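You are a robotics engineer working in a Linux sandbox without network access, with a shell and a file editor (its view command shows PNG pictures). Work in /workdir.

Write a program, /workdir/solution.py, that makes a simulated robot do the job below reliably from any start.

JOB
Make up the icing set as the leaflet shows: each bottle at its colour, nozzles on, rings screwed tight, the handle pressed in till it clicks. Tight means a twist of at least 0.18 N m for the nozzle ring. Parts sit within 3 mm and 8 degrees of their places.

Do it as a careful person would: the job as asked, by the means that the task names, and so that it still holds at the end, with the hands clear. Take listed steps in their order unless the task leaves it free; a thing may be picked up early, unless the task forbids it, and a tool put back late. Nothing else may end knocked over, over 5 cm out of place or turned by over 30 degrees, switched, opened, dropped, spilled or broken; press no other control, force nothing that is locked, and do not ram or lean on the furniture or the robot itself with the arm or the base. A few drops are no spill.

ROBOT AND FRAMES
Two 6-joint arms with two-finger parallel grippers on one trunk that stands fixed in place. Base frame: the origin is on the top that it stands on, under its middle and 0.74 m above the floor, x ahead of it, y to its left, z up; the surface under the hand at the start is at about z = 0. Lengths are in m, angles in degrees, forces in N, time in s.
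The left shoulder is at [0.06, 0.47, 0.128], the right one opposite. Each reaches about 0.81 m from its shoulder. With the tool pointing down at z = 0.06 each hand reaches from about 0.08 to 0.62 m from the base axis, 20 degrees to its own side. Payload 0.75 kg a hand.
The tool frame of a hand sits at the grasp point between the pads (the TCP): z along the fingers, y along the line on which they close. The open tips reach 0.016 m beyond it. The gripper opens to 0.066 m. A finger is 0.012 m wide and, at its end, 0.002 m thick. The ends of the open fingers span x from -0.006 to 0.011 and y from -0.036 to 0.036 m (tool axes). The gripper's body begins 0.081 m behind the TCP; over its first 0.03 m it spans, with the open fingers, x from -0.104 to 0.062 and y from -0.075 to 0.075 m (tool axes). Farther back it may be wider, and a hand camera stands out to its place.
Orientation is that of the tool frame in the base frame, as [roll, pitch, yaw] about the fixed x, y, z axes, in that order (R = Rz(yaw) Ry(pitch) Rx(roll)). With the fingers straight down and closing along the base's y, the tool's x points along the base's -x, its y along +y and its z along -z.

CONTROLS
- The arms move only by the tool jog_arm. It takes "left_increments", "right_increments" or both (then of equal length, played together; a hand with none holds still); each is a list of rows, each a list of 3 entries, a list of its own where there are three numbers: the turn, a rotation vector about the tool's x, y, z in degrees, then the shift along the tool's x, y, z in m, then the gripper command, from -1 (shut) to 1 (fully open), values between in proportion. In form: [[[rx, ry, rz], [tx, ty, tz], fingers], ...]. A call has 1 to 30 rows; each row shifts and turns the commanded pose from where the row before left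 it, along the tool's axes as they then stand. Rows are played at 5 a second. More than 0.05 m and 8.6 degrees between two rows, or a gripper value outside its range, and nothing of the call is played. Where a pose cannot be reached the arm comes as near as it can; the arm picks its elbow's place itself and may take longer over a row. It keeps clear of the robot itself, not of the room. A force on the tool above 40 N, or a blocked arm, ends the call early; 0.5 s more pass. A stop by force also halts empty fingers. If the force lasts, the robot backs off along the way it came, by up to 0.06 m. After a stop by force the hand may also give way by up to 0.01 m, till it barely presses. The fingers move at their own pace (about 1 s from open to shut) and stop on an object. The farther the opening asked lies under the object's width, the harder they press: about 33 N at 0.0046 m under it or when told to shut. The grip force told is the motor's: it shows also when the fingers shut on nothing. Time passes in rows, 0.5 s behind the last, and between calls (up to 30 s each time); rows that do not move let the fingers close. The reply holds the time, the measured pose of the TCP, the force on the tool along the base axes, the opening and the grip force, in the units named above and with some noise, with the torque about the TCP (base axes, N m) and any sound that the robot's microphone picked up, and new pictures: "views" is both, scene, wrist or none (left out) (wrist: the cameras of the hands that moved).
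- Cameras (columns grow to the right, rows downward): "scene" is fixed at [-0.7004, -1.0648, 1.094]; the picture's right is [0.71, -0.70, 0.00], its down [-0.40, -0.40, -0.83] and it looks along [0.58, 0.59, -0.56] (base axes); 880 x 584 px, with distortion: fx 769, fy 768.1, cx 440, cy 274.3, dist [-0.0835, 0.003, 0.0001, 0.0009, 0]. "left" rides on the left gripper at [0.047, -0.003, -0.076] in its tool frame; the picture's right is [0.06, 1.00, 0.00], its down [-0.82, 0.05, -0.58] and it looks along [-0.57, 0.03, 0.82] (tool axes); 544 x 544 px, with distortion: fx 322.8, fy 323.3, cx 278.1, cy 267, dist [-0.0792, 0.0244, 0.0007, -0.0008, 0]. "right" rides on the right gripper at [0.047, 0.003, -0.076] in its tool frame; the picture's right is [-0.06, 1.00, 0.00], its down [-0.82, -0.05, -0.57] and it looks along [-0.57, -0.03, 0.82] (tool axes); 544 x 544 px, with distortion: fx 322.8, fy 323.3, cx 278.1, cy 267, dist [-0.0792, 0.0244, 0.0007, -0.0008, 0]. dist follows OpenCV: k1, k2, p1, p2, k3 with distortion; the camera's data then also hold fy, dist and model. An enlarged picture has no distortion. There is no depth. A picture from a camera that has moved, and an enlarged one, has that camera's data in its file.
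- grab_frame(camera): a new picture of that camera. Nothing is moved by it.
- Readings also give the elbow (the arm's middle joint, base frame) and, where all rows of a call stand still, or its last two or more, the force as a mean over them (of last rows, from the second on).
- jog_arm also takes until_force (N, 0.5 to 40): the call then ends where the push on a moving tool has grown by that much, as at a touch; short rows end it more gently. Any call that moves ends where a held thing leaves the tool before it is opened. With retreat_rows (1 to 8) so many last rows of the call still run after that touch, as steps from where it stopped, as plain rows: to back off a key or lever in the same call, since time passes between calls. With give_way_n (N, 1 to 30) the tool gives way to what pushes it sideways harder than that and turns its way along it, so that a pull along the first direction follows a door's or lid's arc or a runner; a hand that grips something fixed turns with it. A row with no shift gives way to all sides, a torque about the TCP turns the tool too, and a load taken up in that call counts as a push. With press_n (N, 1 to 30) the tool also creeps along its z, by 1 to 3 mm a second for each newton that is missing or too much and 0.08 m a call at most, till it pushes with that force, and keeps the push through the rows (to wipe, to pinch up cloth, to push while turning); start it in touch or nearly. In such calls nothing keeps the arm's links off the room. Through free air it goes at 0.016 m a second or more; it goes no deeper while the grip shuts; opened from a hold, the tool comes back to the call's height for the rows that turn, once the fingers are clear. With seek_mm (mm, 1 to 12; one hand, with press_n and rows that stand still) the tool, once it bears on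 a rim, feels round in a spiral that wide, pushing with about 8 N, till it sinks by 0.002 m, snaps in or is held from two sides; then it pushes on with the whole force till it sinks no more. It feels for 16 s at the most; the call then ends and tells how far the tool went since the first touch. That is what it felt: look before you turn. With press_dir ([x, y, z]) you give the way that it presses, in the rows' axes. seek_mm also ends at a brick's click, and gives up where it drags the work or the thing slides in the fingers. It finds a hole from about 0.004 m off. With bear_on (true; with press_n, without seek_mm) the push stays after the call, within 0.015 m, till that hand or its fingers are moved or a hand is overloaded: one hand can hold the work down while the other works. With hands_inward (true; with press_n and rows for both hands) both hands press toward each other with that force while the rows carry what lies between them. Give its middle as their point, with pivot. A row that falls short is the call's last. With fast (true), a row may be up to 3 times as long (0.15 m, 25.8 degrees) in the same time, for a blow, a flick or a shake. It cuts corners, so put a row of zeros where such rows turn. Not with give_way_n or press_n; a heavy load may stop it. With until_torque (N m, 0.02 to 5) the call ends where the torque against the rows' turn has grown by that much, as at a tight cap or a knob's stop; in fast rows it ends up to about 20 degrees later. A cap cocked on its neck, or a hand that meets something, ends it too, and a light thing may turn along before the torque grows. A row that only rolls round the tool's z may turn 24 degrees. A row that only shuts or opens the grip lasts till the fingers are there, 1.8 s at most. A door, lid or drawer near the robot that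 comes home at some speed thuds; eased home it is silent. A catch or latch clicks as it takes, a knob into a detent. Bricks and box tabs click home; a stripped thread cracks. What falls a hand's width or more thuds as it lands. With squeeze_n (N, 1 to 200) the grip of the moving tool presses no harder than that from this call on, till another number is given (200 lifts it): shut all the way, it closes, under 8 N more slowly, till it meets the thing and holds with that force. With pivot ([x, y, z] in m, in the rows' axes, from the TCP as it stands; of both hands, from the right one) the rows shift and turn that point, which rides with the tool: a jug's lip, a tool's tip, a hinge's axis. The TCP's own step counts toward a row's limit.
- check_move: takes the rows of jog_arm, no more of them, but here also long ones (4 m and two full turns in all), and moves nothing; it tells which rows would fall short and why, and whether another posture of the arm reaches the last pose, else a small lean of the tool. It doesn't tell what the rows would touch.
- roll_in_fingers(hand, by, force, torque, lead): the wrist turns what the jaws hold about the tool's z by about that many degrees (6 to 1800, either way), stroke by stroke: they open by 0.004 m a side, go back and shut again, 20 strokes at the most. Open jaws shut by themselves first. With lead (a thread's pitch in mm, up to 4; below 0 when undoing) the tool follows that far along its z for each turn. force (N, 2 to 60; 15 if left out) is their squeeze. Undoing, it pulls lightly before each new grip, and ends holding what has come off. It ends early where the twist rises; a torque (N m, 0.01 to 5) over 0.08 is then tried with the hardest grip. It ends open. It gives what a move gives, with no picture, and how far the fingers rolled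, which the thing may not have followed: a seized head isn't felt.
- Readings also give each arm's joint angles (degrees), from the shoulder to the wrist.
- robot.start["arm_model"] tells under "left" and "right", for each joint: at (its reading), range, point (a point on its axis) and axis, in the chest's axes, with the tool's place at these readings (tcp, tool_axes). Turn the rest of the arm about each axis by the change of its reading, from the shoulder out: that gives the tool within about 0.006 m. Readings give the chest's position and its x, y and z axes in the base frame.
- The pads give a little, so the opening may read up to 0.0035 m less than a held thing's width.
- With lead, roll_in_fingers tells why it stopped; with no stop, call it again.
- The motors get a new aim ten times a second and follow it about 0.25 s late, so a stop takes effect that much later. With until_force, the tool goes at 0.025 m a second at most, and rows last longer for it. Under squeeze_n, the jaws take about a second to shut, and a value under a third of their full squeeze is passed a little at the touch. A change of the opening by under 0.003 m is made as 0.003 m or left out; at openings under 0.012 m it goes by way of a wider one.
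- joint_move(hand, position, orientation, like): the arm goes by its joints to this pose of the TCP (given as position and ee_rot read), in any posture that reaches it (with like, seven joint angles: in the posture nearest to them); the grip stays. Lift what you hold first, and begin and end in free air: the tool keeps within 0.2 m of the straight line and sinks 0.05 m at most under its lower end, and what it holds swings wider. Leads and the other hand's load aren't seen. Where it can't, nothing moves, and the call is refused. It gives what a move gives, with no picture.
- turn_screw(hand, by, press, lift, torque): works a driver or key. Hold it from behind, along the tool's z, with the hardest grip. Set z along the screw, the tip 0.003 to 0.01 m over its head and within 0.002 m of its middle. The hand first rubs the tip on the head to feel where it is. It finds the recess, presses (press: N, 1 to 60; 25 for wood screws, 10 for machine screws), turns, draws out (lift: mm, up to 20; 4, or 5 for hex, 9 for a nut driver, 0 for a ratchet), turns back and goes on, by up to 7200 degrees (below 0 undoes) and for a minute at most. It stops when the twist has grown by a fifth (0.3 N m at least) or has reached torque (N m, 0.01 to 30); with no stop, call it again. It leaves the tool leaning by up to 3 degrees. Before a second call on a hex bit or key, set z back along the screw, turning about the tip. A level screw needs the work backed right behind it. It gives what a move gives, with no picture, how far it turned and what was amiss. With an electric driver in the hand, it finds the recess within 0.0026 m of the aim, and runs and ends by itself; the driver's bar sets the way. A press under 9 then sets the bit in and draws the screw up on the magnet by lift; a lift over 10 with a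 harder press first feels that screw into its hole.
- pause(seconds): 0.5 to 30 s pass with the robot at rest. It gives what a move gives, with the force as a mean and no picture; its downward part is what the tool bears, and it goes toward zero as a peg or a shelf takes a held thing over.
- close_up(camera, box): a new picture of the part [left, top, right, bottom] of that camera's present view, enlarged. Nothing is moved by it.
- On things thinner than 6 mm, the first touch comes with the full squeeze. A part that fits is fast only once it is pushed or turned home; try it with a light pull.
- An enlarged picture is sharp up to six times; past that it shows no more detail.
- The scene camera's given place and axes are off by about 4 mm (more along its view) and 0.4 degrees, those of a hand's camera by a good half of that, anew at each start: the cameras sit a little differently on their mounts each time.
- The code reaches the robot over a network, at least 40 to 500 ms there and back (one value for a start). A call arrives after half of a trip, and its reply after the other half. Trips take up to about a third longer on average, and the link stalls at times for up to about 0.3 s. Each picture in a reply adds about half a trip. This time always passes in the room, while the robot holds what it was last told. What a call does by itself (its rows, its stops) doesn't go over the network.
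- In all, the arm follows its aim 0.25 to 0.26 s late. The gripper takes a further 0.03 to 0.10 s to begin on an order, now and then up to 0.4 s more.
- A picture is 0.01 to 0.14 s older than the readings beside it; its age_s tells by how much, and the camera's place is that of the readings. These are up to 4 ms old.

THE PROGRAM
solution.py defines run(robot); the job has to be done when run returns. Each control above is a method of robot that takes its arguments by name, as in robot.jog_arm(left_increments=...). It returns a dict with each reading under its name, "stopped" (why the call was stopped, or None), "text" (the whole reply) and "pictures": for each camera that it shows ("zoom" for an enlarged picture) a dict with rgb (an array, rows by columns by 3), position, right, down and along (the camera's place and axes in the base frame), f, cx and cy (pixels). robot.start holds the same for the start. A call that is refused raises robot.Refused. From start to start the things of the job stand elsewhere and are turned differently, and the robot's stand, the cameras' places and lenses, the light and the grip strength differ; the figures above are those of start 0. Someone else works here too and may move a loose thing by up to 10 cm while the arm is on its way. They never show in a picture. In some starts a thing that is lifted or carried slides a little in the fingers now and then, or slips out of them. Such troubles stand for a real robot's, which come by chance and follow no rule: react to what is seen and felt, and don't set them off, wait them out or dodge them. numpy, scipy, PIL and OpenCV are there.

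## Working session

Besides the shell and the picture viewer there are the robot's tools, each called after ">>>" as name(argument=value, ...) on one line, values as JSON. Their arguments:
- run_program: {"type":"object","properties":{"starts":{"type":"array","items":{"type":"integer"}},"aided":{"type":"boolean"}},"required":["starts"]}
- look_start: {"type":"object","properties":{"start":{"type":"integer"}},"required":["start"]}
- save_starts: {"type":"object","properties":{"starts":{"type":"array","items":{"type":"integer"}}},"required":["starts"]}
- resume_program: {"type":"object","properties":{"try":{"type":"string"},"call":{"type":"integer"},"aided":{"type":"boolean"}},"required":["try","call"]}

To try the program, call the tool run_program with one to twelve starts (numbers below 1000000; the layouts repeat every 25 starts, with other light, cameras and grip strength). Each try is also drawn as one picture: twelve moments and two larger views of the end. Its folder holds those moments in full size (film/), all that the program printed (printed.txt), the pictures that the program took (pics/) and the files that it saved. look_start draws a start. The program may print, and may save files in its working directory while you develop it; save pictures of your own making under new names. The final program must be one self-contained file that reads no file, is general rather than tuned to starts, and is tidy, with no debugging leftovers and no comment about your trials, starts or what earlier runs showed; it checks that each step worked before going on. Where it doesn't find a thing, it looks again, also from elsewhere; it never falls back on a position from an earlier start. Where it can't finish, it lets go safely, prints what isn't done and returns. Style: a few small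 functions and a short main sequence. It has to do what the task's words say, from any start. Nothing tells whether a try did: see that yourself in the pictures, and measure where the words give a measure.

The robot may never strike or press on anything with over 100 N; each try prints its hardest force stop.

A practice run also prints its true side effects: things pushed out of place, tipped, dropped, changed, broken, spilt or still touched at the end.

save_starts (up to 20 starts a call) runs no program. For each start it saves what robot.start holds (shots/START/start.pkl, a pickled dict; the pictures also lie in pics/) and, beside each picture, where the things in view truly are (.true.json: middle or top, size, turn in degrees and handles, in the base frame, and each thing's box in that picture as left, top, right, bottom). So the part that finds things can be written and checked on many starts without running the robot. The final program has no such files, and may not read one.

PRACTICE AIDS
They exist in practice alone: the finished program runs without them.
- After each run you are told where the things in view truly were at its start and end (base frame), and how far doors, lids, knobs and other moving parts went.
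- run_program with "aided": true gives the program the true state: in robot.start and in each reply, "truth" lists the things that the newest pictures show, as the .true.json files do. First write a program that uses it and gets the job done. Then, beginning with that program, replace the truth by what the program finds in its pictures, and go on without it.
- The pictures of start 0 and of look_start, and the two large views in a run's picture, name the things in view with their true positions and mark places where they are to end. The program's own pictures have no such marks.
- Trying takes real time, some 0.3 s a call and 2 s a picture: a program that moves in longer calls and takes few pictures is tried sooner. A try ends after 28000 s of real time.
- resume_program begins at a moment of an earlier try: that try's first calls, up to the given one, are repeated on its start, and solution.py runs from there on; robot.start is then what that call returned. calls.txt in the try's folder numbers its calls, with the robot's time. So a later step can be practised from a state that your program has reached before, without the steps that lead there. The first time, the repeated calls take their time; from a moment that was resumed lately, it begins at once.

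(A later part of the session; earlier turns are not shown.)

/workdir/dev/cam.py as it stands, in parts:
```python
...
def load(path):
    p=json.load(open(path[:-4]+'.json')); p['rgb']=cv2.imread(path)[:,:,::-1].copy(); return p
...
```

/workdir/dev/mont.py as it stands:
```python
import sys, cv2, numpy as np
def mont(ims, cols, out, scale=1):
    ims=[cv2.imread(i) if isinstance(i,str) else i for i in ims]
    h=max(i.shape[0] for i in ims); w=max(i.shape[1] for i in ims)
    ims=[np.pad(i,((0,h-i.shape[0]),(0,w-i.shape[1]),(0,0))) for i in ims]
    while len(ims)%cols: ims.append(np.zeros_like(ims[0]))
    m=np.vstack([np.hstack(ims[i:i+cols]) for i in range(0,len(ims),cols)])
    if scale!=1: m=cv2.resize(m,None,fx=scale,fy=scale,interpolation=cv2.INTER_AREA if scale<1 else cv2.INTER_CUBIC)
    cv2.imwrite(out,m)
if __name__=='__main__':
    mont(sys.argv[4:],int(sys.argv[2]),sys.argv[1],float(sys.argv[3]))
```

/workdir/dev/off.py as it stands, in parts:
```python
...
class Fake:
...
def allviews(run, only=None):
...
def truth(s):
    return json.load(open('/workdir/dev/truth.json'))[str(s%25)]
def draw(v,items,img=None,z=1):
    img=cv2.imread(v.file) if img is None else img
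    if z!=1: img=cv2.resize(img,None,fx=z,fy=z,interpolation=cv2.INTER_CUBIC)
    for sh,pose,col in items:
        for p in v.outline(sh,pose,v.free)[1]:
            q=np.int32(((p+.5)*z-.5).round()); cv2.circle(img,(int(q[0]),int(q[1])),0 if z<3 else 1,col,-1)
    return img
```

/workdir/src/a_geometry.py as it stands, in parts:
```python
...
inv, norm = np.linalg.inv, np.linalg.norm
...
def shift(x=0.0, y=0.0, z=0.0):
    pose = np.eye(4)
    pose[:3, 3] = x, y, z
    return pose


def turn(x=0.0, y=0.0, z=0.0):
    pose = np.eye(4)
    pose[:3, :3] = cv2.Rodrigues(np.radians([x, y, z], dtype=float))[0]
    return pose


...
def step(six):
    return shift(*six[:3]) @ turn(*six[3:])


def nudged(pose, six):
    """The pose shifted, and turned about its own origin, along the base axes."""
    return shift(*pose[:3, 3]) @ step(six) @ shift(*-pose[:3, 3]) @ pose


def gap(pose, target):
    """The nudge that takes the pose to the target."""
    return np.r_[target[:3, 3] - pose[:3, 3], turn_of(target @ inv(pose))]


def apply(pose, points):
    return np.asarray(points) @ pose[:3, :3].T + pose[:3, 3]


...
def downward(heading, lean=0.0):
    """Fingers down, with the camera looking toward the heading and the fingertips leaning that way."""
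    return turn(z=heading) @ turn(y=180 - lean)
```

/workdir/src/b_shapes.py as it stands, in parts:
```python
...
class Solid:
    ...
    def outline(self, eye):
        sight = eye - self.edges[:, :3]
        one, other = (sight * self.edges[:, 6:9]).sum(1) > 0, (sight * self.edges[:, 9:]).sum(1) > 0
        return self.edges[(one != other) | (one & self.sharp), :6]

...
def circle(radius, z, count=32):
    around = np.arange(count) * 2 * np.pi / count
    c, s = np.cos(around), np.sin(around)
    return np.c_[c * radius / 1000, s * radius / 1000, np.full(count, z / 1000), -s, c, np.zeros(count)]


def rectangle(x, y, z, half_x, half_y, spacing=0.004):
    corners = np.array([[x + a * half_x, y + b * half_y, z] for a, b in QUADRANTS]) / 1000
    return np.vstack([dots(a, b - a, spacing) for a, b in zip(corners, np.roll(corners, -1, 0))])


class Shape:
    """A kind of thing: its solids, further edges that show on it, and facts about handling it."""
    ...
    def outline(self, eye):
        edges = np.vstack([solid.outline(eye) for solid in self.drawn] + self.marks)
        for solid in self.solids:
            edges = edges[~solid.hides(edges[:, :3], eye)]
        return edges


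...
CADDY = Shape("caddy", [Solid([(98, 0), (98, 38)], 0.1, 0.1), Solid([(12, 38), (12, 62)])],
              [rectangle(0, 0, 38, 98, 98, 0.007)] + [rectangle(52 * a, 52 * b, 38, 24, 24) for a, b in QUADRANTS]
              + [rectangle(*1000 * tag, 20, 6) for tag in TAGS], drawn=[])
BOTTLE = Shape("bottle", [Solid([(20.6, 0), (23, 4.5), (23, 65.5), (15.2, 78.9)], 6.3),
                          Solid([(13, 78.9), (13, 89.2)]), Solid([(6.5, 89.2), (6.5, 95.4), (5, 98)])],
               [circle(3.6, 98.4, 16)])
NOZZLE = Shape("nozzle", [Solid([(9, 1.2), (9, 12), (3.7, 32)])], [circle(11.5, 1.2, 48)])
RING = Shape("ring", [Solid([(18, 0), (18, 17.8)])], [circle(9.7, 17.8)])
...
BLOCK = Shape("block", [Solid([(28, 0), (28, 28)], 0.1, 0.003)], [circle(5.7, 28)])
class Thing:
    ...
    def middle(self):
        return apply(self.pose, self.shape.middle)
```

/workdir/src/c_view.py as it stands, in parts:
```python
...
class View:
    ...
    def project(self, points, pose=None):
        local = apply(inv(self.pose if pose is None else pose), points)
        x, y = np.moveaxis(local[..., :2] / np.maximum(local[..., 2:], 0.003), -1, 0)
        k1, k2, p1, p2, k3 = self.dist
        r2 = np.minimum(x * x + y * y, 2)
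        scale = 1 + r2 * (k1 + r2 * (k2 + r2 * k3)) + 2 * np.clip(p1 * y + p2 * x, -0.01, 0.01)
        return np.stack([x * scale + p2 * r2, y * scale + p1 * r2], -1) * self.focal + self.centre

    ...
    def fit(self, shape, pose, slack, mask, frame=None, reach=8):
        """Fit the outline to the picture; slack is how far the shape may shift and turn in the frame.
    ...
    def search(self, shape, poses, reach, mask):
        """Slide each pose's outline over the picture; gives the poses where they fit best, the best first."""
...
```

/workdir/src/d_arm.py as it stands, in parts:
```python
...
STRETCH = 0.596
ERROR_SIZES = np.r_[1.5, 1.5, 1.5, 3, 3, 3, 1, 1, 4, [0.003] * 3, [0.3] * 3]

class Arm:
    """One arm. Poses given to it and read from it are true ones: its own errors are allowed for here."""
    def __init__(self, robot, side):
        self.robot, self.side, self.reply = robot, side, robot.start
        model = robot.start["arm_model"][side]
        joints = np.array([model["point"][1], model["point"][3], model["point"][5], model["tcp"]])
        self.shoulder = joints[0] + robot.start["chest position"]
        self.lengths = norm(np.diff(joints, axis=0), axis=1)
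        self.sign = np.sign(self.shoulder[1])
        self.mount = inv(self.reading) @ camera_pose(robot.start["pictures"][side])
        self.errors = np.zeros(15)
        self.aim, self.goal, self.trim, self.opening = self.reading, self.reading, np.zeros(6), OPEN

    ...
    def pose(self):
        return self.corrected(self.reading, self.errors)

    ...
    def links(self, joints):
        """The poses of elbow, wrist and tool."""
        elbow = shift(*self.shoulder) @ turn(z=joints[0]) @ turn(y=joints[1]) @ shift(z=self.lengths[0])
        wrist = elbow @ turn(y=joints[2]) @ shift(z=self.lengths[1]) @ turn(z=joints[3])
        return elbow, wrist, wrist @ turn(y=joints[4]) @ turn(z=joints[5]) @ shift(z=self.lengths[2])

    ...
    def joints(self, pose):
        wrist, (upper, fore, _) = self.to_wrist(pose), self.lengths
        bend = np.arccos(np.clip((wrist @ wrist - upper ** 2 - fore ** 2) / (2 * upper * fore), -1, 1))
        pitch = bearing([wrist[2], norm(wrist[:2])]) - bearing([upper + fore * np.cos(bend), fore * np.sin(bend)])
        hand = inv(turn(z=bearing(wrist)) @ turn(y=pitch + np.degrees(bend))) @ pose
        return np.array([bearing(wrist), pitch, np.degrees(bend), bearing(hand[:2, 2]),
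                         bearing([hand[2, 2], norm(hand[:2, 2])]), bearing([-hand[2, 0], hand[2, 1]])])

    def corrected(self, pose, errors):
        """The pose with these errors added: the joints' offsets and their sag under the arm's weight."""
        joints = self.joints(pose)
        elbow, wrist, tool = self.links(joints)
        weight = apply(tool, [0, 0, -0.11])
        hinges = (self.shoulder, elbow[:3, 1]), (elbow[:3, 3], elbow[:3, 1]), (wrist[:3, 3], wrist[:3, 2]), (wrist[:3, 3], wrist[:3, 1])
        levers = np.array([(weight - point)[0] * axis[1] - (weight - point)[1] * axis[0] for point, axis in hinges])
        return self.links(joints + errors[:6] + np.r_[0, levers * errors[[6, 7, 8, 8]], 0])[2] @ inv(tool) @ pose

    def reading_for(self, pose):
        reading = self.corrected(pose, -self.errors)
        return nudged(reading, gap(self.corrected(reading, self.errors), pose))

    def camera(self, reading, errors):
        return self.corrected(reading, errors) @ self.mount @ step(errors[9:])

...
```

```bash
cd /workdir && cat > /tmp/cal1.py <<'EOF'
exec(open('/workdir/dev/off.py').read())
LOOSE=np.r_[.02,.02,.02,4,4,4]
def sight(view,pose):
    found=view.search(CADDY,[pose@turn(z=t) for t in (-6,-3,0,3,6)],44,view.free)
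    if not found: return None,0,None
    return view.fit(CADDY,found[0][2],LOOSE,view.free)
def calibrate(arms,views,pose):
    S=[]
    for v in views:
        p,q,m=sight(v,pose)
        if q>.7 and len(m[0])>150:
            pts=m[0][::len(m[0])//12]; S.append((v,pts,v.project(apply(p,pts))))
        print(f'{q:.2f}/{0 if m is None else len(m[0])}',end=' ')
    def res(x,parts=False):
        E={a:e*ERROR_SIZES for a,e in zip(arms,x[3:].reshape(2,-1))}
        P=nudged(pose,[x[0]*.1,x[1]*.1,0,0,0,x[2]*30])
        r=[(v.project(apply(P,pts),v.arm.camera(v.reading,E[v.arm]))-px).ravel() for v,pts,px in S]
        return r if parts else np.concatenate(r+[x])
    t=time.time(); sol=least_squares(res,np.zeros(33),xtol=1e-4,ftol=1e-4); x=sol.x
    print('\n',round(time.time()-t,1),'s; rms',np.array([np.sqrt((r**2).mean()) for r in res(x,True)]))
    for a,e in zip(arms,x[3:].reshape(2,-1)): a.errors=e*ERROR_SIZES; print(a.errors*np.r_[[1]*9,[1000]*3,1,1,1])
    sd=np.sqrt(np.diag(inv(sol.jac.T@sol.jac))); print('sd',sd[:3]*[100,100,30],sd[3:18]*ERROR_SIZES*np.r_[[1]*9,[1000]*3,1,1,1])
    return nudged(pose,[x[0]*.1,x[1]*.1,0,0,0,x[2]*30])
out={}
for s in (0,1,3,11,17,21):
    R,arms,V=allviews(f'010_start{s}')
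    c=[t for t in truth(s) if t['name']=='icing caddy'][0]
    P0=shift(*c['centre'][:2])@turn(z=c['yaw'])
    t=time.time();P=calibrate(list(arms.values()),V,P0); print(s,'caddy err',gap(P0,P)*[1000,1000,1000,1,1,1],time.time()-t)
    out[s]=(P,{k:a.errors for k,a in arms.items()})
pickle.dump(out,open('/workdir/dev/cal2.pkl','wb'))
EOF
python3 /tmp/cal1.py
```

```text
1.00/106 1.00/232 0.89/114 0.00/0 0.00/0 0.00/0 0.98/392 1.00/390 1.00/388 1.00/351 0.97/383 1.00/370 1.00/204 1.00/318 1.00/120 0.71/67 0.00/0 0.00/0 0.99/396 1.00/360 0.98/358 1.00/355 0.97/367 0.98/333 
 0.6 s; rms [0.2 0.1 0.1 0.1 0.1 0.2 0.1 0.1 0.1 0.1 0.1 0.1 0.1 0.2 0.2]
[-0.8  0.2 -0.1  1.7 -0.1 -2.8 -0.  -0.5  2.9  0.  -3.8 -3.6  0.1  0.1  0. ]
[-1.2 -0.1 -0.2  2.5  1.5  1.4  0.3  0.1  0.6 -0.3 -1.6  3.1 -0.2 -0.1 -0.1]
sd [0.8 0.7 0.1] [0.1 0.4 0.4 0.1 0.2 0.3 0.6 0.8 2.5 0.7 1.  1.4 0.1 0.2 0.3]
0 caddy err [-1.1 -0.1  0.   0.   0.  -0.2] 2.0683748722076416
1.00/73 0.99/154 0.83/142 0.00/0 0.00/0 0.00/0 0.94/373 0.98/377 0.96/351 0.92/330 0.89/334 0.97/361 0.99/202 1.00/384 1.00/174 1.00/171 1.00/39 0.71/35 0.98/390 1.00/389 1.00/366 1.00/354 0.99/382 0.98/368 
 0.7 s; rms [0.2 0.4 0.2 0.3 0.2 0.2 0.3 0.3 0.2 0.2 0.2 0.2 0.2 0.2 0.3 0.1 0.2]
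[-1.2  1.1 -0.6  4.2 -1.8 -0.8 -0.7  0.1  2.8 -1.6 -5.3 -0.6 -0.   0.2  0.1]
[ 0.6  0.7 -0.4 -1.1 -1.9 -0.5 -0.5 -0.3  1.9 -0.4 -1.   2.   0.   0.   0. ]
sd [0.6 0.6 0.1] [0.1 0.4 0.4 0.1 0.2 0.3 0.6 0.8 2.4 0.7 1.  1.3 0.1 0.2 0.3]
1 caddy err [7.5 1.2 0.  0.  0.  0.4] 1.9210240840911865
0.00/0 0.97/327 0.98/262 0.97/116 0.00/0 0.00/0 0.91/366 0.93/353 0.99/367 0.99/372 0.94/369 0.97/369 0.00/0 1.00/213 1.00/291 0.99/77 0.00/0 0.00/0 1.00/396 0.97/369 1.00/354 1.00/354 0.93/343 0.99/366 
 0.7 s; rms [0.1 0.1 0.2 0.2 0.1 0.1 0.2 0.1 0.2 0.1 0.2 0.2 0.1 0.1 0.2 0.1]
[ 1.1 -0.5  0.5 -2.   1.2  2.1  0.1 -0.5  1.6 -0.4 -1.3 -1.1  0.  -0.1 -0. ]
[ 0.6  0.   0.1 -0.8 -0.1  0.9 -0.1 -0.4  0.8  1.4 -1.9  3.1 -0.3 -0.1 -0. ]
sd [0.6 0.5 0.1] [0.1 0.3 0.4 0.1 0.2 0.3 0.5 0.8 2.1 0.7 0.8 1.1 0.1 0.2 0.3]
3 caddy err [-2.3 -0.1  0.   0.   0.   0.7] 1.8143110275268555
0.98/202 1.00/361 1.00/118 0.96/73 0.51/22 0.00/0 0.99/397 0.99/389 0.99/364 0.99/357 0.98/380 0.98/367 1.00/122 0.99/167 0.95/72 0.00/0 0.00/0 0.00/0 1.00/402 1.00/375 1.00/370 0.99/375 0.99/388 0.99/381 
 0.6 s; rms [0.2 0.3 0.2 0.2 0.2 0.3 0.2 0.2 0.2 0.3 0.2 0.2 0.2 0.3 0.2]
[-0.8  0.1 -0.2  0.7 -1.1  3.3 -0.1 -0.7  2.5  0.2 -2.1  2.2  0.1 -0.1 -0. ]
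[-1.3  0.2 -0.2  2.   2.1 -0.7 -0.3 -0.7  1.3 -0.4 -0.8  0.6 -0.  -0.  -0. ]
sd [0.8 0.7 0.1] [0.1 0.4 0.4 0.1 0.1 0.3 0.5 0.8 2.  0.7 0.8 1.2 0.1 0.2 0.3]
11 caddy err [ 1.9 -2.6  0.   0.   0.  -0.6] 1.7565221786499023
0.97/58 0.99/371 0.97/284 0.93/227 0.94/162 1.00/51 0.97/389 0.98/386 0.98/355 0.96/345 0.95/349 0.98/323 0.00/0 1.00/82 0.83/275 0.00/0 0.00/0 0.00/0 0.95/372 0.99/402 0.98/365 0.90/322 0.92/339 0.93/364 
 0.7 s; rms [0.1 0.1 0.2 0.2 0.2 0.1 0.1 0.1 0.2 0.2 0.2 0.1 0.1 0.1 0.1 0.2 0.2]
[ 0.8 -0.  -0.2 -3.4 -1.5  2.3 -0.4  0.3  1.2 -2.7 -2.1  3.7 -0.   0.1  0.1]
[ 0.1  0.2  0.3 -1.7 -0.   0.1 -0.2 -0.4 -0.1  0.8  0.3  1.6  0.   0.1  0.1]
sd [0.5 0.4 0.1] [0.1 0.3 0.3 0.  0.1 0.3 0.4 0.7 1.6 0.5 0.7 0.9 0.1 0.2 0.2]
17 caddy err [ 4.1 -3.5  0.   0.   0.  -0.6] 1.8694648742675781
0.99/184 1.00/272 0.59/73 0.53/37 0.00/0 0.00/0 0.97/379 1.00/377 1.00/312 0.99/336 0.96/368 0.99/350 1.00/174 0.98/249 0.98/55 0.93/40 0.00/0 0.00/0 0.97/389 1.00/386 1.00/348 1.00/347 1.00/387 1.00/365 
 0.7 s; rms [0.3 0.1 0.2 0.2 0.2 0.2 0.2 0.2 0.3 0.2 0.2 0.3 0.2 0.2 0.2 0.2]
[-1.   0.7 -0.7  3.6  0.9 -1.  -0.4  0.3  2.3 -1.5 -0.5 -1.4  0.  -0.   0. ]
[ 0.8  0.3 -0.3 -1.5 -0.7  1.  -0.2  0.7  1.1 -1.3 -1.  -0.1  0.1  0.1  0.1]
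sd [0.6 0.6 0.1] [0.1 0.4 0.4 0.1 0.2 0.3 0.5 0.8 2.2 0.7 0.9 1.2 0.1 0.2 0.3]
21 caddy err [-0.7  2.3  0.   0.   0.   0.5] 1.9095845222473145
```

```bash
cd /workdir && cat > /tmp/c2.py <<'EOF'
exec(open('/workdir/dev/off.py').read())
for s in (0,1,3,11,17,21):
    R=Fake(f'010_start{s}')
    for k in ('left','right'):
        a=Arm(R,k); print(s,k,a.shoulder*1000,a.lengths*1000,np.array(R.start['chest position'])*1000,np.degrees(R.start['chest axes'][0][1]).round(2), a.joints(a.reading), R.start[k+'_joint angles'], a.mount[:3,3]*1000)
    print([t['centre'] for t in R.start['truth'] if 'icing caddy'==t['name']], [t['centre'] for t in truth(s) if 'icing caddy'==t['name']])
EOF
python3 /tmp/c2.py
```

```text
0 left [ 60.1 470.2 128.1] [305.9 300.  199.7] [  0.1   0.2 128.1] 0.02 [-53.1  33.4  48.9   0.   98.8 -52.8] [53.0, 22.1, 0.0, 60.2, 0.0, 98.7, 52.7] [ 45.3  -2.2 -75.5]
0 right [  60.1 -469.8  128.1] [305.9 300.  199.8] [  0.1   0.2 128.1] 0.02 [50.7 20.2 63.1 -0.1 97.6 50.4] [50.7, 9.0, 0.0, 74.3, 0.0, 97.6, 50.4] [ 46.1   3.1 -76. ]
[[0.335, -0.05, 0.031]] [[0.335, -0.05, 0.031]]
1 left [ 60.1 470.  127.9] [305.9 299.9 199.7] [  0.1  -0.  127.9] 0.0 [-56.3  56.1   9.5   0.  115.4 -56. ] [56.3, 45.0, 0.0, 20.5, 0.0, 115.5, 55.9] [ 45.3  -2.5 -75.4]
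1 right [  60.1 -470.   127.9] [305.9 300.  199.8] [  0.1  -0.  127.9] 0.0 [38.   7.7 73.5 -0.  99.7 37.9] [38.0, -3.5, 0.0, 84.8, 0.0, 99.7, 37.8] [ 46.4   3.1 -76.1]
[[0.344, -0.106, 0.031]] [[0.344, -0.106, 0.031]]
3 left [ 59.8 470.1 127.9] [305.9 300.  199.7] [ -0.2   0.1 127.9] 0.02 [-52.4  29.5  54.7   0.2  96.8 -52.2] [52.4, 18.2, 0.0, 66.1, -0.1, 96.7, 52.1] [ 45.5  -2.2 -75.3]
3 right [  59.8 -469.9  127.9] [305.9 300.  199.7] [ -0.2   0.1 127.9] 0.02 [53.3 34.4 47.3  0.1 99.2 53. ] [53.3, 23.2, 0.0, 58.6, 0.0, 99.2, 53.0] [ 46.3   3.2 -76.2]
[[0.208, 0.045, 0.031]] [[0.208, 0.045, 0.031]]
11 left [ 59.9 469.8 128.1] [305.9 300.  199.8] [ -0.1  -0.2 128.1] 0.0 [-50.7  22.1  55.8  -0.  103.1 -50.5] [50.7, 10.9, 0.0, 66.9, 0.0, 103.1, 50.5] [ 45.3  -2.4 -75.7]
11 right [  59.9 -470.2  128.1] [305.9 300.1 199.7] [ -0.1  -0.2 128.1] 0.0 [ 61.4  34.4  40.9  -0.1 105.5  61.3] [61.4, 23.1, 0.0, 52.3, -0.1, 105.5, 61.2] [ 46.2   3.1 -76.1]
[[0.35, 0.056, 0.031]] [[0.35, 0.056, 0.031]]
17 left [ 59.8 470.1 127.9] [305.9 299.9 199.8] [ -0.2   0.1 127.9] 0.0 [-20.7   9.4  76.8  -0.   94.6 -20.6] [20.6, -1.9, 0.0, 88.2, 0.0, 94.6, 20.5] [ 45.2  -2.1 -75.4]
17 right [  59.8 -469.9  127.9] [305.9 300.  199.7] [ -0.2   0.1 127.9] 0.0 [ 63.8  52.6  16.4   0.  112.2  63.6] [63.8, 41.3, 0.0, 27.6, 0.1, 112.2, 63.6] [ 46.4   3.3 -76.4]
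[[0.249, 0.144, 0.031]] [[0.249, 0.144, 0.031]]
21 left [ 60.3 470.1 128. ] [305.9 300.  199.7] [  0.3   0.1 128. ] 0.02 [-50.7  20.3  67.7  -0.   92.9 -50.4] [50.7, 9.1, 0.0, 78.9, 0.0, 92.9, 50.4] [ 45.5  -2.1 -75.5]
21 right [  60.3 -469.9  128. ] [305.9 300.  199.7] [  0.3   0.1 128. ] 0.02 [52.5 30.2 53.8 -0.  97.  52.2] [52.5, 19.0, 0.0, 64.9, 0.0, 97.1, 52.1] [ 46.4   3.1 -76.2]
[[0.377, 0.007, 0.031]] [[0.377, 0.007, 0.031]]
```

```bash
cd /workdir && cat > /tmp/cal3.py <<'EOF'
exec(open('/workdir/dev/off.py').read())
LOOSE=np.r_[.02,.02,.02,4,4,4]
CAL=pickle.load(open('/workdir/dev/cal2.pkl','rb'))
SH={'nozzle ring':RING,'icing bottle':BOTTLE}
for s in (1,17,11,3):
    R,arms,V=allviews(f'010_start{s}'); P,E=CAL[s]
    for k in arms: arms[k].errors=E[k]
    T=truth(s); c=[t for t in T if t['name']=='icing caddy'][0]; P0=shift(*c['centre'][:2])@turn(z=c['yaw'])
    S=[]
    for v in V:
        v.pose=v.arm.camera(v.reading,v.arm.errors)
        p,q,m=v.fit(CADDY,P,LOOSE,v.free)
        if q>.85 and len(m[0])>150:
            pts=m[0][::len(m[0])//12]; S.append((v,pts,v.project(apply(p,pts)),True))
        for t in T:
            for n,sh in SH.items():
                if n in t['name']:
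                    Q=shift(*t['centre'][:2])@turn(z=t['yaw']); f=v.search(sh,[Q],14,v.free)
                    if not f or norm(Q[:3,3]-v.pose[:3,3])>.55: continue
                    p,q,m=v.fit(sh,f[0][2],np.r_[.01,.01,.001,.1,.1,3],v.free,reach=4)
                    if q>.85 and len(m[0])>.8*len(sh.outline((inv(p)@v.pose)[:3,3])): S.append((v,apply(Q,sh.middle[None]),v.project(apply(p,sh.middle[None])),False))
    for k,a in arms.items():
        sh0=a.shoulder.copy(); L0=a.lengths.copy(); SS=[x for x in S if x[0].arm is a]; f0=SS[0][0].focal.copy()
        for name,mask in (('plain',[0]*9),('base xyz',[1,1,1,0,0,0,0,0,0]),('base tilt',[0,0,0,1,1,0,0,0,0]),('links',[0]*5+[1,1,0,0]),('focal',[0]*8+[1]),('all',[1]*9)):
            sc=np.r_[[.003]*3,.5,.5,.002,.002,.002,.01]*mask
            def res(x):
                e=x[3:18]*ERROR_SIZES; y=x[18:]*sc; PP=nudged(P0,[x[0]*.0003,x[1]*.0003,0,0,0,x[2]*.3]); r=[]
                for v,pts,px,cad in SS:
                    a.lengths=L0; C=a.camera(v.reading,e); q=a.joints(v.reading); t0=a.links(q)[2]; a.lengths=L0+y[5:8]; d=(a.links(q)[2]-t0)[:3,3]; a.lengths=L0
                    C=shift(*sh0)@step(np.r_[y[:5],0])@shift(*(d-sh0))@C; v.focal=f0*(1+y[8])
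                    r.append((v.project(apply(PP,pts) if cad else pts,C)-px).ravel()*(2 if cad else 2)); v.focal=f0
                return np.concatenate(r+[x])
            sol=least_squares(res,np.zeros(27),xtol=1e-4,ftol=1e-4); x=sol.x
            print(s,k,f'{name:10s}',len(SS),f'{sol.cost:.0f}',x[3:18]*ERROR_SIZES*np.r_[[1]*9,[1000]*3,1,1,1],(x[18:]*sc*np.r_[[1000]*3,1,1,[1000]*3,100])[np.array(mask)>0])
EOF
python3 /tmp/cal3.py
```

```text
1 left plain      11 38 [-1.8  0.8 -0.2  4.2 -1.6 -0.9 -0.5 -1.   5.8 -2.  -6.3 -0.5 -0.2  0.2  0.2] []
1 left base xyz   11 22 [-1.3  0.5 -0.1  4.3 -1.5 -0.8 -0.2 -1.1  2.4 -1.9 -4.8 -2.8 -0.2  0.2  0.2] [-5.  -3.4 -3.9]
1 left base tilt  11 33 [-1.8  0.4 -0.2  4.1 -1.6 -0.9 -0.4 -0.8  4.6 -1.8 -6.  -0.6 -0.1  0.2  0.2] [ 0.4 -0.1]
1 left links      11 37 [-1.8  1.  -0.4  4.2 -1.6 -0.9 -0.7 -0.8  5.7 -1.9 -6.3 -0.6 -0.2  0.2  0.2] [ 0.8 -1. ]
1 left focal      11 38 [-1.8  0.8 -0.2  4.2 -1.6 -0.9 -0.5 -1.   5.9 -2.  -6.3 -0.5 -0.2  0.2  0.2] [0.]
1 left all        11 16 [-1.3  0.3 -0.3  4.2 -1.5 -0.9 -0.2 -0.5  1.4 -1.7 -4.4 -3.2 -0.1  0.2  0.1] [-5.4 -2.8 -3.7  0.4 -0.1  0.5 -0.1  0.6  0.1]
1 right plain      24 474 [ 1.  -0.8  1.7 -0.8 -1.9 -0.7  1.9 -4.3  6.  -1.6 -2.9  0.2 -0.4  0.2  0.1] []
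1 right base xyz   24 43 [ 0.4  0.6 -0.  -1.  -1.8 -0.6 -0.2 -1.1  0.2 -0.8 -0.8  0.1 -0.1  0.1  0.1] [-7.9  0.1 -1.5]
1 right base tilt  24 376 [ 1.1 -2.1  0.9 -0.9 -1.8 -0.6  1.8 -2.   0.8 -1.  -1.2 -1.  -0.3  0.1  0.1] [-1.1  1.2]
1 right links      24 425 [ 1.   0.5  0.9 -0.8 -2.1 -0.6 -0.3 -3.1  2.9 -1.2 -1.  -1.7 -0.4  0.1  0.1] [-2.3 -3. ]
1 right focal      24 457 [ 1.1 -1.   1.7 -0.9 -1.8 -0.6  2.2 -4.2  7.6 -1.4 -3.  -2.  -0.4  0.2  0.1] [1.1]
1 right all        24 22 [ 0.4  0.2  0.1 -1.  -1.8 -0.6  0.3 -1.1 -0.6 -0.9 -0.6  1.  -0.1  0.1  0.1] [-8.7  0.5 -2.6 -0.2 -0.3  0.4  0.9  0.2 -0.4]
17 left plain      11 128 [ 0.6 -0.6  0.8 -3.3 -1.6  2.2  0.2 -1.8  4.3 -3.1 -2.9  4.  -0.1  0.2  0.2] []
17 left base xyz   11 20 [ 1.1 -0.1 -0.4 -3.4 -1.5  2.3 -0.4  0.8 -0.5 -2.9 -1.6  2.9 -0.   0.2  0.2] [-5.8  2.4 -1.6]
17 left base tilt  11 86 [ 0.6 -1.9  0.3 -3.4 -1.4  2.3  0.9 -0.1  1.6 -2.6 -2.1  2.7 -0.1  0.1  0.1] [1.  0.5]
17 left links      11 107 [ 0.6  0.4  0.1 -3.4 -1.6  2.2 -1.4 -1.   3.3 -3.2 -1.7  3.  -0.   0.2  0.2] [-1.7 -3.7]
17 left focal      11 100 [ 0.6 -1.2  0.9 -3.3 -1.5  2.2  1.  -1.9  7.6 -3.1 -2.8  1.3  0.1  0.2  0.2] [1.5]
17 left all        11 18 [ 1.1  0.1 -0.3 -3.4 -1.5  2.3 -0.5  0.4  0.8 -3.  -1.2  1.9  0.   0.2  0.2] [-5.9  2.4 -1.5 -0.1 -0.1 -0.  -0.4  0.9  0.3]
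17 right plain      8 8 [ 0.5  0.4 -0.1 -1.7 -0.1  0.1 -0.5  0.4  0.1  0.8 -0.   2.9  0.1  0.1  0.1] []
17 right base xyz   8 6 [ 0.7 -0.   0.3 -1.8 -0.1  0.2  0.1 -0.3  0.2  0.8  0.2  2.2  0.1  0.1  0.1] [ 1.5  1.1 -0.7]
17 right base tilt  8 8 [ 0.5  0.4 -0.1 -1.7 -0.1  0.1 -0.5  0.4  0.2  0.8 -0.1  2.9  0.1  0.1  0.1] [0. 0.]
17 right links      8 6 [ 0.6  0.1  0.1 -1.7 -0.1  0.1 -0.1  0.2  0.3  0.8 -0.3  3.1  0.1  0.1  0.1] [0.7 0.4]
17 right focal      8 8 [ 0.5  0.4 -0.1 -1.7 -0.1  0.1 -0.5  0.4  0.1  0.8 -0.   2.9  0.1  0.1  0.1] [-0.]
17 right all        8 5 [ 0.6  0.1  0.2 -1.8 -0.1  0.2 -0.  -0.2  0.2  0.7  0.3  2.   0.1  0.1  0.1] [ 1.3  0.8 -0.5  0.   0.   0.5 -0.2  0.4  0. ]
11 left plain      10 55 [-0.7 -0.6  0.8  0.7 -1.1  3.2  0.6 -2.7  5.9  0.  -3.   2.8  0.  -0.1  0. ] []
11 left base xyz   10 22 [-0.2 -0.1 -0.   0.7 -1.1  3.2 -0.2 -1.   1.3  0.3 -1.8  1.7  0.1 -0.1 -0. ] [-6.2 -0.5 -2.7]
11 left base tilt  10 36 [-0.7 -1.9  0.7  0.8 -1.1  3.2  0.7 -2.   3.8  0.2 -2.5  2.6  0.1 -0.1 -0. ] [0.8 1. ]
11 left links      10 51 [-0.7 -0.2  0.5  0.7 -1.2  3.2 -0.1 -2.1  4.7 -0.1 -2.4  2.   0.  -0.   0. ] [-1.1 -1.1]
11 left focal      10 52 [-0.7 -0.8  0.8  0.7 -1.1  3.2  0.8 -2.7  6.9  0.2 -3.2  1.6  0.1 -0.1 -0. ] [0.7]
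11 left all        10 13 [-0.2 -0.8  0.1  0.8 -1.1  3.3  0.3 -0.9  0.2  0.2 -1.   0.8  0.1 -0.1 -0. ] [-5.7 -0.3 -3.3  0.   0.4 -0.2  1.   0.6  0.1]
11 right plain      21 130 [-1.   0.7 -0.9  1.8  2.1 -0.8 -0.8  0.7 -1.   0.5 -0.2  0.2  0.  -0.2 -0.2] []
11 right base xyz   21 37 [-0.5  0.1 -0.6  2.   2.1 -0.7 -0.3  0.3 -4.1  0.3  0.8 -1.7 -0.  -0.2 -0.1] [ 4.6 -1.7 -4. ]
11 right base tilt  21 128 [-1.   0.8 -0.9  1.8  2.1 -0.8 -0.8  0.5  0.3  0.5 -0.6  0.6 -0.  -0.2 -0.2] [0.2 0. ]
11 right links      21 127 [-1.   1.  -1.3  1.8  2.1 -0.8 -1.1  1.1 -0.9  0.6 -0.5  0.3 -0.  -0.2 -0.2] [ 0.9 -1.1]
11 right focal      21 130 [-1.   0.7 -0.9  1.8  2.1 -0.8 -0.8  0.7 -1.   0.5 -0.2  0.   0.  -0.2 -0.2] [0.1]
11 right all        21 15 [-0.5 -0.2 -0.4  1.9  2.1 -0.7  0.  -0.1 -1.6 -0.1 -0.1 -0.5 -0.1 -0.1 -0.1] [ 5.5 -1.7 -3.2  0.2  0.5 -0.   0.2 -0.1 -0. ]
3 left plain      8 13 [ 1.4 -0.4  0.5 -2.   1.1  2.1 -0.1 -0.4  1.5 -0.5 -1.4 -0.7  0.  -0.1 -0. ] []
3 left base xyz   8 9 [ 0.8 -0.5  0.5 -2.   1.1  2.  -0.  -0.4  0.6 -0.4 -1.1 -1.3  0.  -0.1 -0. ] [ 4.7  1.4 -0.9]
3 left base tilt  8 12 [ 1.4 -0.3  0.5 -2.   1.1  2.1 -0.1 -0.5  1.8 -0.5 -1.5 -0.6  0.  -0.1 -0. ] [-0.1  0. ]
3 left links      8 13 [ 1.4 -0.4  0.4 -2.   1.1  2.  -0.2 -0.2  1.4 -0.5 -1.3 -0.8  0.  -0.1 -0. ] [-0.3  0. ]
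3 left focal      8 13 [ 1.4 -0.4  0.5 -2.   1.1  2.1 -0.1 -0.4  1.5 -0.5 -1.4 -0.7  0.  -0.1 -0. ] [-0.]
3 left all        8 8 [ 0.8 -0.4  0.4 -2.   1.1  2.  -0.2 -0.3  0.5 -0.5 -1.  -1.5  0.  -0.1 -0. ] [ 4.9  1.2 -1.1 -0.   0.1 -0.4 -0.1 -0.2  0. ]
3 right plain      21 29 [ 0.3  0.1 -0.  -0.8 -0.2  0.9 -0.1 -0.1  0.1  1.7 -1.8  3.2 -0.3 -0.1 -0.1] []
3 right base xyz   21 21 [ 0.2  0.  -0.1 -0.8 -0.1  0.9 -0.   0.1 -2.7  1.8 -0.7  1.5 -0.3 -0.1 -0.1] [-1.2  0.9 -2.5]
3 right base tilt  21 24 [ 0.3  0.1 -0.1 -0.8 -0.2  0.9 -0.2  0.1 -0.8  1.7 -1.6  2.7 -0.3 -0.1 -0.1] [-0.   0.2]
3 right links      21 27 [ 0.3 -0.2  0.1 -0.8 -0.1  0.9  0.3 -0.3  0.4  1.7 -2.1  3.5 -0.3 -0.1 -0.1] [0.3 0.7]
3 right focal      21 29 [ 0.3  0.1 -0.  -0.8 -0.2  0.9 -0.1 -0.1  0.2  1.8 -1.8  3.1 -0.3 -0.1 -0.1] [0.]
3 right all        21 17 [ 0.2 -0.4 -0.1 -0.8 -0.   0.9  0.2  0.1 -2.6  1.7 -0.5  1.1 -0.3 -0.1 -0.1] [-0.8  1.2 -2.  -0.2  0.2  0.3  0.2  0.5  0.1]
```

```bash
cd /workdir && python3 - <<'EOF'
import re
s=open('src/d_arm.py').read()
a=s.index('    def corrected(self'); b=s.index('    def reading_for')
s=s[:a]+'''    def corrected(self, pose, errors):
        """The pose with these errors added: the offsets of the joints and of the arm's base."""
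        joints = self.joints(pose)
        base = nudged(shift(*self.shoulder), errors[1]) @ shift(*-self.shoulder)
        return base @ self.links(joints + errors[0])[2] @ inv(self.links(joints)[2]) @ pose

'''+s[b:]
s=s.replace('ERROR_SIZES = np.r_[1.5, 1.5, 1.5, 3, 3, 3, 1, 1, 4, [0.003] * 3, [0.3] * 3]','''ERROR_SIZES = np.array([[0.8, 0.5, 0.5, 3, 3, 3],                      # joints
                        [0.005, 0.004, 0.004, 0.15, 0.15, 0.1],        # base
                        [0.002, 0.002, 0.003, 0.25, 0.25, 0.25]])      # camera''')
s=s.replace('np.zeros(15)','np.zeros((3, 6))').replace('step(errors[9:])','step(errors[2])')
open('src/d_arm.py','w').write(s)
EOF
cat > /tmp/cal4.py <<'EOF'
exec(open('/workdir/dev/off.py').read())
LOOSE=np.r_[.02,.02,.02,4,4,4]
SH={'nozzle ring':RING,'icing bottle':BOTTLE}
U=np.array([[1]*6,[1000]*3+[1]*3,[1000]*3+[1]*3])
out={}
for s in (1,17,11,3,0,21):
    R,arms,V=allviews(f'010_start{s}'); arms=list(arms.values())
    T=truth(s); c=[t for t in T if t['name']=='icing caddy'][0]; P0=shift(*c['centre'][:2])@turn(z=c['yaw'])
    S=[]
    for v in V:
        found=v.search(CADDY,[P0@turn(z=t) for t in (-6,-3,0,3,6)],44,v.free)
        if not found: continue
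        p,q,m=v.fit(CADDY,found[0][2],LOOSE,v.free)
        if q>.8 and len(m[0])>100:
            pts=m[0][::len(m[0])//12]; S.append((v,pts,v.project(apply(p,pts)),True))
    def solve(S,sd):
        def res(x):
            E={a:e*ERROR_SIZES for a,e in zip(arms,x[3:].reshape(2,3,6))}
            P=nudged(P0,[x[0]*sd,x[1]*sd,0,0,0,x[2]*sd*1000])
            return np.concatenate([3*(v.project(apply(P,pts) if cad else pts,v.arm.camera(v.reading,E[v.arm]))-px).ravel() for v,pts,px,cad in S]+[x])
        sol=least_squares(res,np.zeros(39),xtol=1e-4,ftol=1e-4,loss='soft_l1'); x=sol.x
        return nudged(P0,[x[0]*sd,x[1]*sd,0,0,0,x[2]*sd*1000]),x[3:].reshape(2,3,6)*ERROR_SIZES,np.sqrt((sol.fun[:-39]**2).mean())/3
    P,E,rms=solve(S,.1); G=P@inv(P0)
    out[s]=(P,{a.side:e for a,e in zip(arms,E)})
    for a,e in zip(arms,E): a.errors=e
    S2=list(S)
    for v in V:
        v.pose=v.arm.camera(v.reading,v.arm.errors)
        for t in T:
            for n,sh in SH.items():
                if n in t['name']:
                    Q=shift(*t['centre'][:2])@turn(z=t['yaw']); f=v.search(sh,[G@Q],8,v.free)
                    if not f or norm(Q[:3,3]-v.pose[:3,3])>.55: continue
                    p,q,m=v.fit(sh,f[0][2],np.r_[.01,.01,.001,.1,.1,3],v.free,reach=4)
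                    if q>.85 and len(m[0])>.8*len(sh.outline((inv(p)@v.pose)[:3,3])): S2.append((v,apply(Q,sh.middle[None]),v.project(apply(p,sh.middle[None])),False))
    P2,E2,rms2=solve(S2,.0003)
    print(s,'rms %.2f %.2f'%(rms,rms2),gap(P0,P)*U[1])
    for a,e,e2 in zip(arms,E,E2):
        print('  ',(e*U).ravel(),'\n  ',(e2*U).ravel())
        D=[gap(inv(P)@a.camera(Q,e),inv(P2)@a.camera(Q,e2))*U[1] for Q in [shift(x,y*a.sign,.03)@downward(0) for x,y in((.1,.1),(.25,.45),(.5,.4),(.5,.2),(.3,0))]]
        print('      maxdiff',abs(np.array(D)).max(0))
pickle.dump(out,open('/workdir/dev/cal2.pkl','wb'))
EOF
python3 /tmp/cal4.py
```

```text
1 rms 0.15 0.19 [7.5 2.6 0.  0.  0.  0.5]
   [-1.1 -0.  -0.4  4.2 -1.5 -0.9 -0.4 -2.2 -5.6  0.4 -0.1 -0.  -1.8 -3.8 -3.1 -0.1  0.2  0.2] 
   [-1.2 -0.  -0.4  4.2 -1.5 -0.9 -6.4 -4.3 -5.6  0.4 -0.1 -0.  -1.8 -3.8 -3.1 -0.1  0.2  0.2]
      maxdiff [0. 0. 0. 0. 0. 0.]
   [ 0.6  0.2 -0.4 -1.  -1.7 -0.6  0.4  2.2 -2.9 -0.3 -0.2  0.  -0.5 -0.4  0.7 -0.   0.   0. ] 
   [ 0.4  0.3 -0.5 -1.  -1.7 -0.6 -8.2  0.3 -2.2 -0.3 -0.3  0.  -0.7 -0.6  0.4 -0.1  0.1  0.1]
      maxdiff [0.1 0.3 0.7 0.1 0.1 0. ]
17 rms 0.16 0.16 [ 4.1 -3.4  0.   0.   0.  -0.8]
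   [ 0.6 -0.4 -0.  -3.4 -1.5  2.3  1.2  0.4 -2.1  0.   0.   0.  -2.8 -1.4  2.8 -0.   0.1  0.1] 
   [ 1.1 -0.4 -0.  -3.4 -1.5  2.3 -6.   1.6 -2.1  0.   0.   0.  -2.8 -1.4  2.8 -0.   0.1  0.1]
      maxdiff [0. 0. 0. 0. 0. 0.]
   [ 0.   0.   0.2 -1.7 -0.1  0.1 -1.2 -0.3 -0.7 -0.   0.1  0.   0.7  0.5  2.4  0.1  0.1  0.1] 
   [ 0.6 -0.   0.2 -1.7 -0.1  0.1  0.7  1.  -0.5 -0.1  0.1  0.   0.7  0.4  2.4  0.1  0.1  0.1]
      maxdiff [0.1 0.1 0.3 0.  0.  0. ]
11 rms 0.16 0.18 [ 0.8 -0.6  0.   0.   0.  -0.3]
   [-0.5 -0.5 -0.4  0.8 -1.   3.3 -2.8  0.9 -3.   0.1  0.5 -0.   0.3 -1.2  1.5  0.2 -0.1 -0. ] 
   [-0.2 -0.5 -0.4  0.8 -1.   3.3 -5.8 -0.2 -3.2  0.1  0.5 -0.   0.3 -1.2  1.5  0.1 -0.1 -0. ]
      maxdiff [0.  0.1 0.2 0.  0.  0. ]
   [-0.8 -0.5 -0.4  1.9  2.  -0.7  2.8 -0.9 -2.5  0.   0.5 -0.  -0.1 -0.5  0.7  0.  -0.1 -0.1] 
   [-0.5 -0.2 -0.4  1.9  2.  -0.7  5.4 -2.  -1.8  0.2  0.5 -0.   0.  -0.5  0.5 -0.  -0.1 -0.1]
      maxdiff [0.3 0.  0.4 0.2 0.1 0. ]
3 rms 0.15 0.18 [-2.5 -0.9  0.   0.   0.   0.4]
   [ 0.8 -0.4  0.3 -2.   1.2  2.   2.3  0.6 -1.1 -0.   0.1  0.  -0.1 -0.8 -1.6  0.  -0.1 -0.1] 
   [ 0.7 -0.4  0.3 -2.   1.2  2.   5.6  1.8 -1.1 -0.   0.1  0.  -0.1 -0.8 -1.6  0.  -0.1 -0.1]
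      maxdiff [0. 0. 0. 0. 0. 0.]
   [ 0.4 -0.3 -0.  -0.8 -0.1  0.9 -2.3 -0.6 -1.9 -0.   0.2  0.   1.4 -1.6  3.1 -0.3 -0.1 -0. ] 
   [ 0.2 -0.2 -0.1 -0.8 -0.   0.9 -0.9  1.  -1.4 -0.1  0.2  0.   1.6 -1.6  2.9 -0.3 -0.1 -0.1]
      maxdiff [0.5 0.2 0.6 0.  0.1 0. ]
0 rms 0.13 0.21 [-1.2  1.5  0.   0.   0.   0.2]
   [-0.5  0.  -0.3  1.7 -0.1 -2.9 -2.7  0.7 -2.3  0.1  0.1 -0.   0.1 -2.8 -4.7  0.2  0.1  0. ] 
   [-0.5 -0.2 -0.2  1.7 -0.1 -2.9 -1.4 -1.4 -2.5  0.2  0.2 -0.   0.2 -3.2 -4.7  0.1  0.1  0. ]
      maxdiff [0.3 0.2 0.2 0.1 0.1 0. ]
   [-0.8 -0.  -0.2  2.5  1.6  1.5  2.7 -0.7 -1.8  0.1 -0.1 -0.  -0.2 -1.6  3.  -0.2 -0.1 -0.1] 
   [-0.8  0.  -0.2  2.5  1.6  1.5  4.2 -2.9 -1.7  0.1 -0.1 -0.  -0.2 -1.5  3.  -0.2 -0.1 -0.1]
      maxdiff [0.2 0.1 0.2 0.  0.1 0. ]
21 rms 0.13 0.19 [-0.   2.6  0.   0.   0.   0.5]
   [-0.8  0.2 -0.4  3.6  0.9 -0.9 -0.1 -2.1 -2.2  0.3 -0.1 -0.  -1.4  0.1 -3.2 -0.1 -0.   0. ] 
   [-1.   0.2 -0.5  3.6  0.9 -1.   0.8 -3.8 -2.1  0.3 -0.1 -0.  -1.4  0.1 -3.3 -0.1 -0.   0. ]
      maxdiff [0.1 0.1 0.4 0.1 0.1 0. ]
   [ 0.7  0.2  0.  -1.5 -0.6  1.   0.1  2.1 -1.2 -0.1 -0.2  0.  -1.6 -0.7 -1.4 -0.   0.1  0.1] 
   [ 0.6  0.5 -0.  -1.5 -0.6  1.  -0.5  0.1 -1.   0.1 -0.3  0.  -1.5 -0.5 -1.7 -0.   0.1  0.1]
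      maxdiff [0.4 0.3 0.6 0.2 0.2 0. ]
```

```bash
cd /workdir && cat >> dev/off.py <<'EOF'
def calibrated(s):
    R,arms,V=allviews(f'010_start{s}'); P,E=pickle.load(open('/workdir/dev/cal2.pkl','rb'))[s]
    for k in arms: arms[k].errors=E[k]
    for v in V: v.pose=v.arm.camera(v.reading,v.arm.errors)
    c=[t for t in truth(s) if t['name']=='icing caddy'][0]; P0=shift(*c['centre'][:2])@turn(z=c['yaw'])
    return R,arms,V,P,P@inv(P0)
EOF
cat > /tmp/c5.py <<'EOF'
exec(open('/workdir/dev/off.py').read())
LOOSE=np.r_[.02,.02,.02,4,4,4]
for s in (1,11,3):
    R,arms,V,P,G=calibrated(s); zs=[];zb=[]
    BOSS=Shape('b',CADDY.solids,[circle(12,62,64)],drawn=[]); FOOT=Shape('b',CADDY.solids,[rectangle(0,0,0,98,98)],drawn=[])
    for v in V:
        p,q,m=v.fit(CADDY,P,LOOSE,v.free)
        if q>.9 and len(m[0])>300:
            p2,q2,_=v.fit(BOSS,p,np.r_[0,0,.005,0,0,0],v.free,reach=3); zs.append(gap(p,p2)[2]*1000)
            p2,q2,_=v.fit(FOOT,p,np.r_[0,0,.005,0,0,0],v.free,reach=3)
            if q2>.6: zb.append(gap(p,p2)[2]*1000)
    print(np.array(zs),np.array(zb))
R,arms,V,P,G=calibrated(1)
SH={'nozzle ring':RING,'icing bottle':BOTTLE,'star':NOZZLE,'block':BLOCK,'icing caddy':CADDY}
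items=[(sh,G@shift(*t['centre'][:2])@turn(z=t['yaw']),(0,0,255)) for t in truth(1) for n,sh in SH.items() if n in t['name']]+[(FOOT,P,(0,255,0)),(BOSS,P,(0,255,0))]
mont([draw(V[i],items,z=2)[:640] for i in (0,7,8,11)],2,'/tmp/m.png')
EOF
python3 /tmp/c5.py
```

```text
[-2.1 -1.7 -2.4 -2.1 -1.3 -1.4 -1.8 -1.8  0.  -0.9 -2.  -1.5] [ 1.5 -0.  -3.5  0.   0.5 -3.2]
[-1.7 -2.  -1.8 -1.4 -2.5 -2.2 -1.5 -1.7 -1.6 -1.  -1.7 -1.9 -1.3] [ 2.5  1.4  0.6  0.   0.5 -0.7]
[-1.3 -2.3 -2.5 -1.9 -1.5 -2.2 -2.2 -1.9 -1.7 -0.9 -2.  -1.8 -1. ] [ 1.8  1.2  2.8  1.   0.1 -1. ]
```

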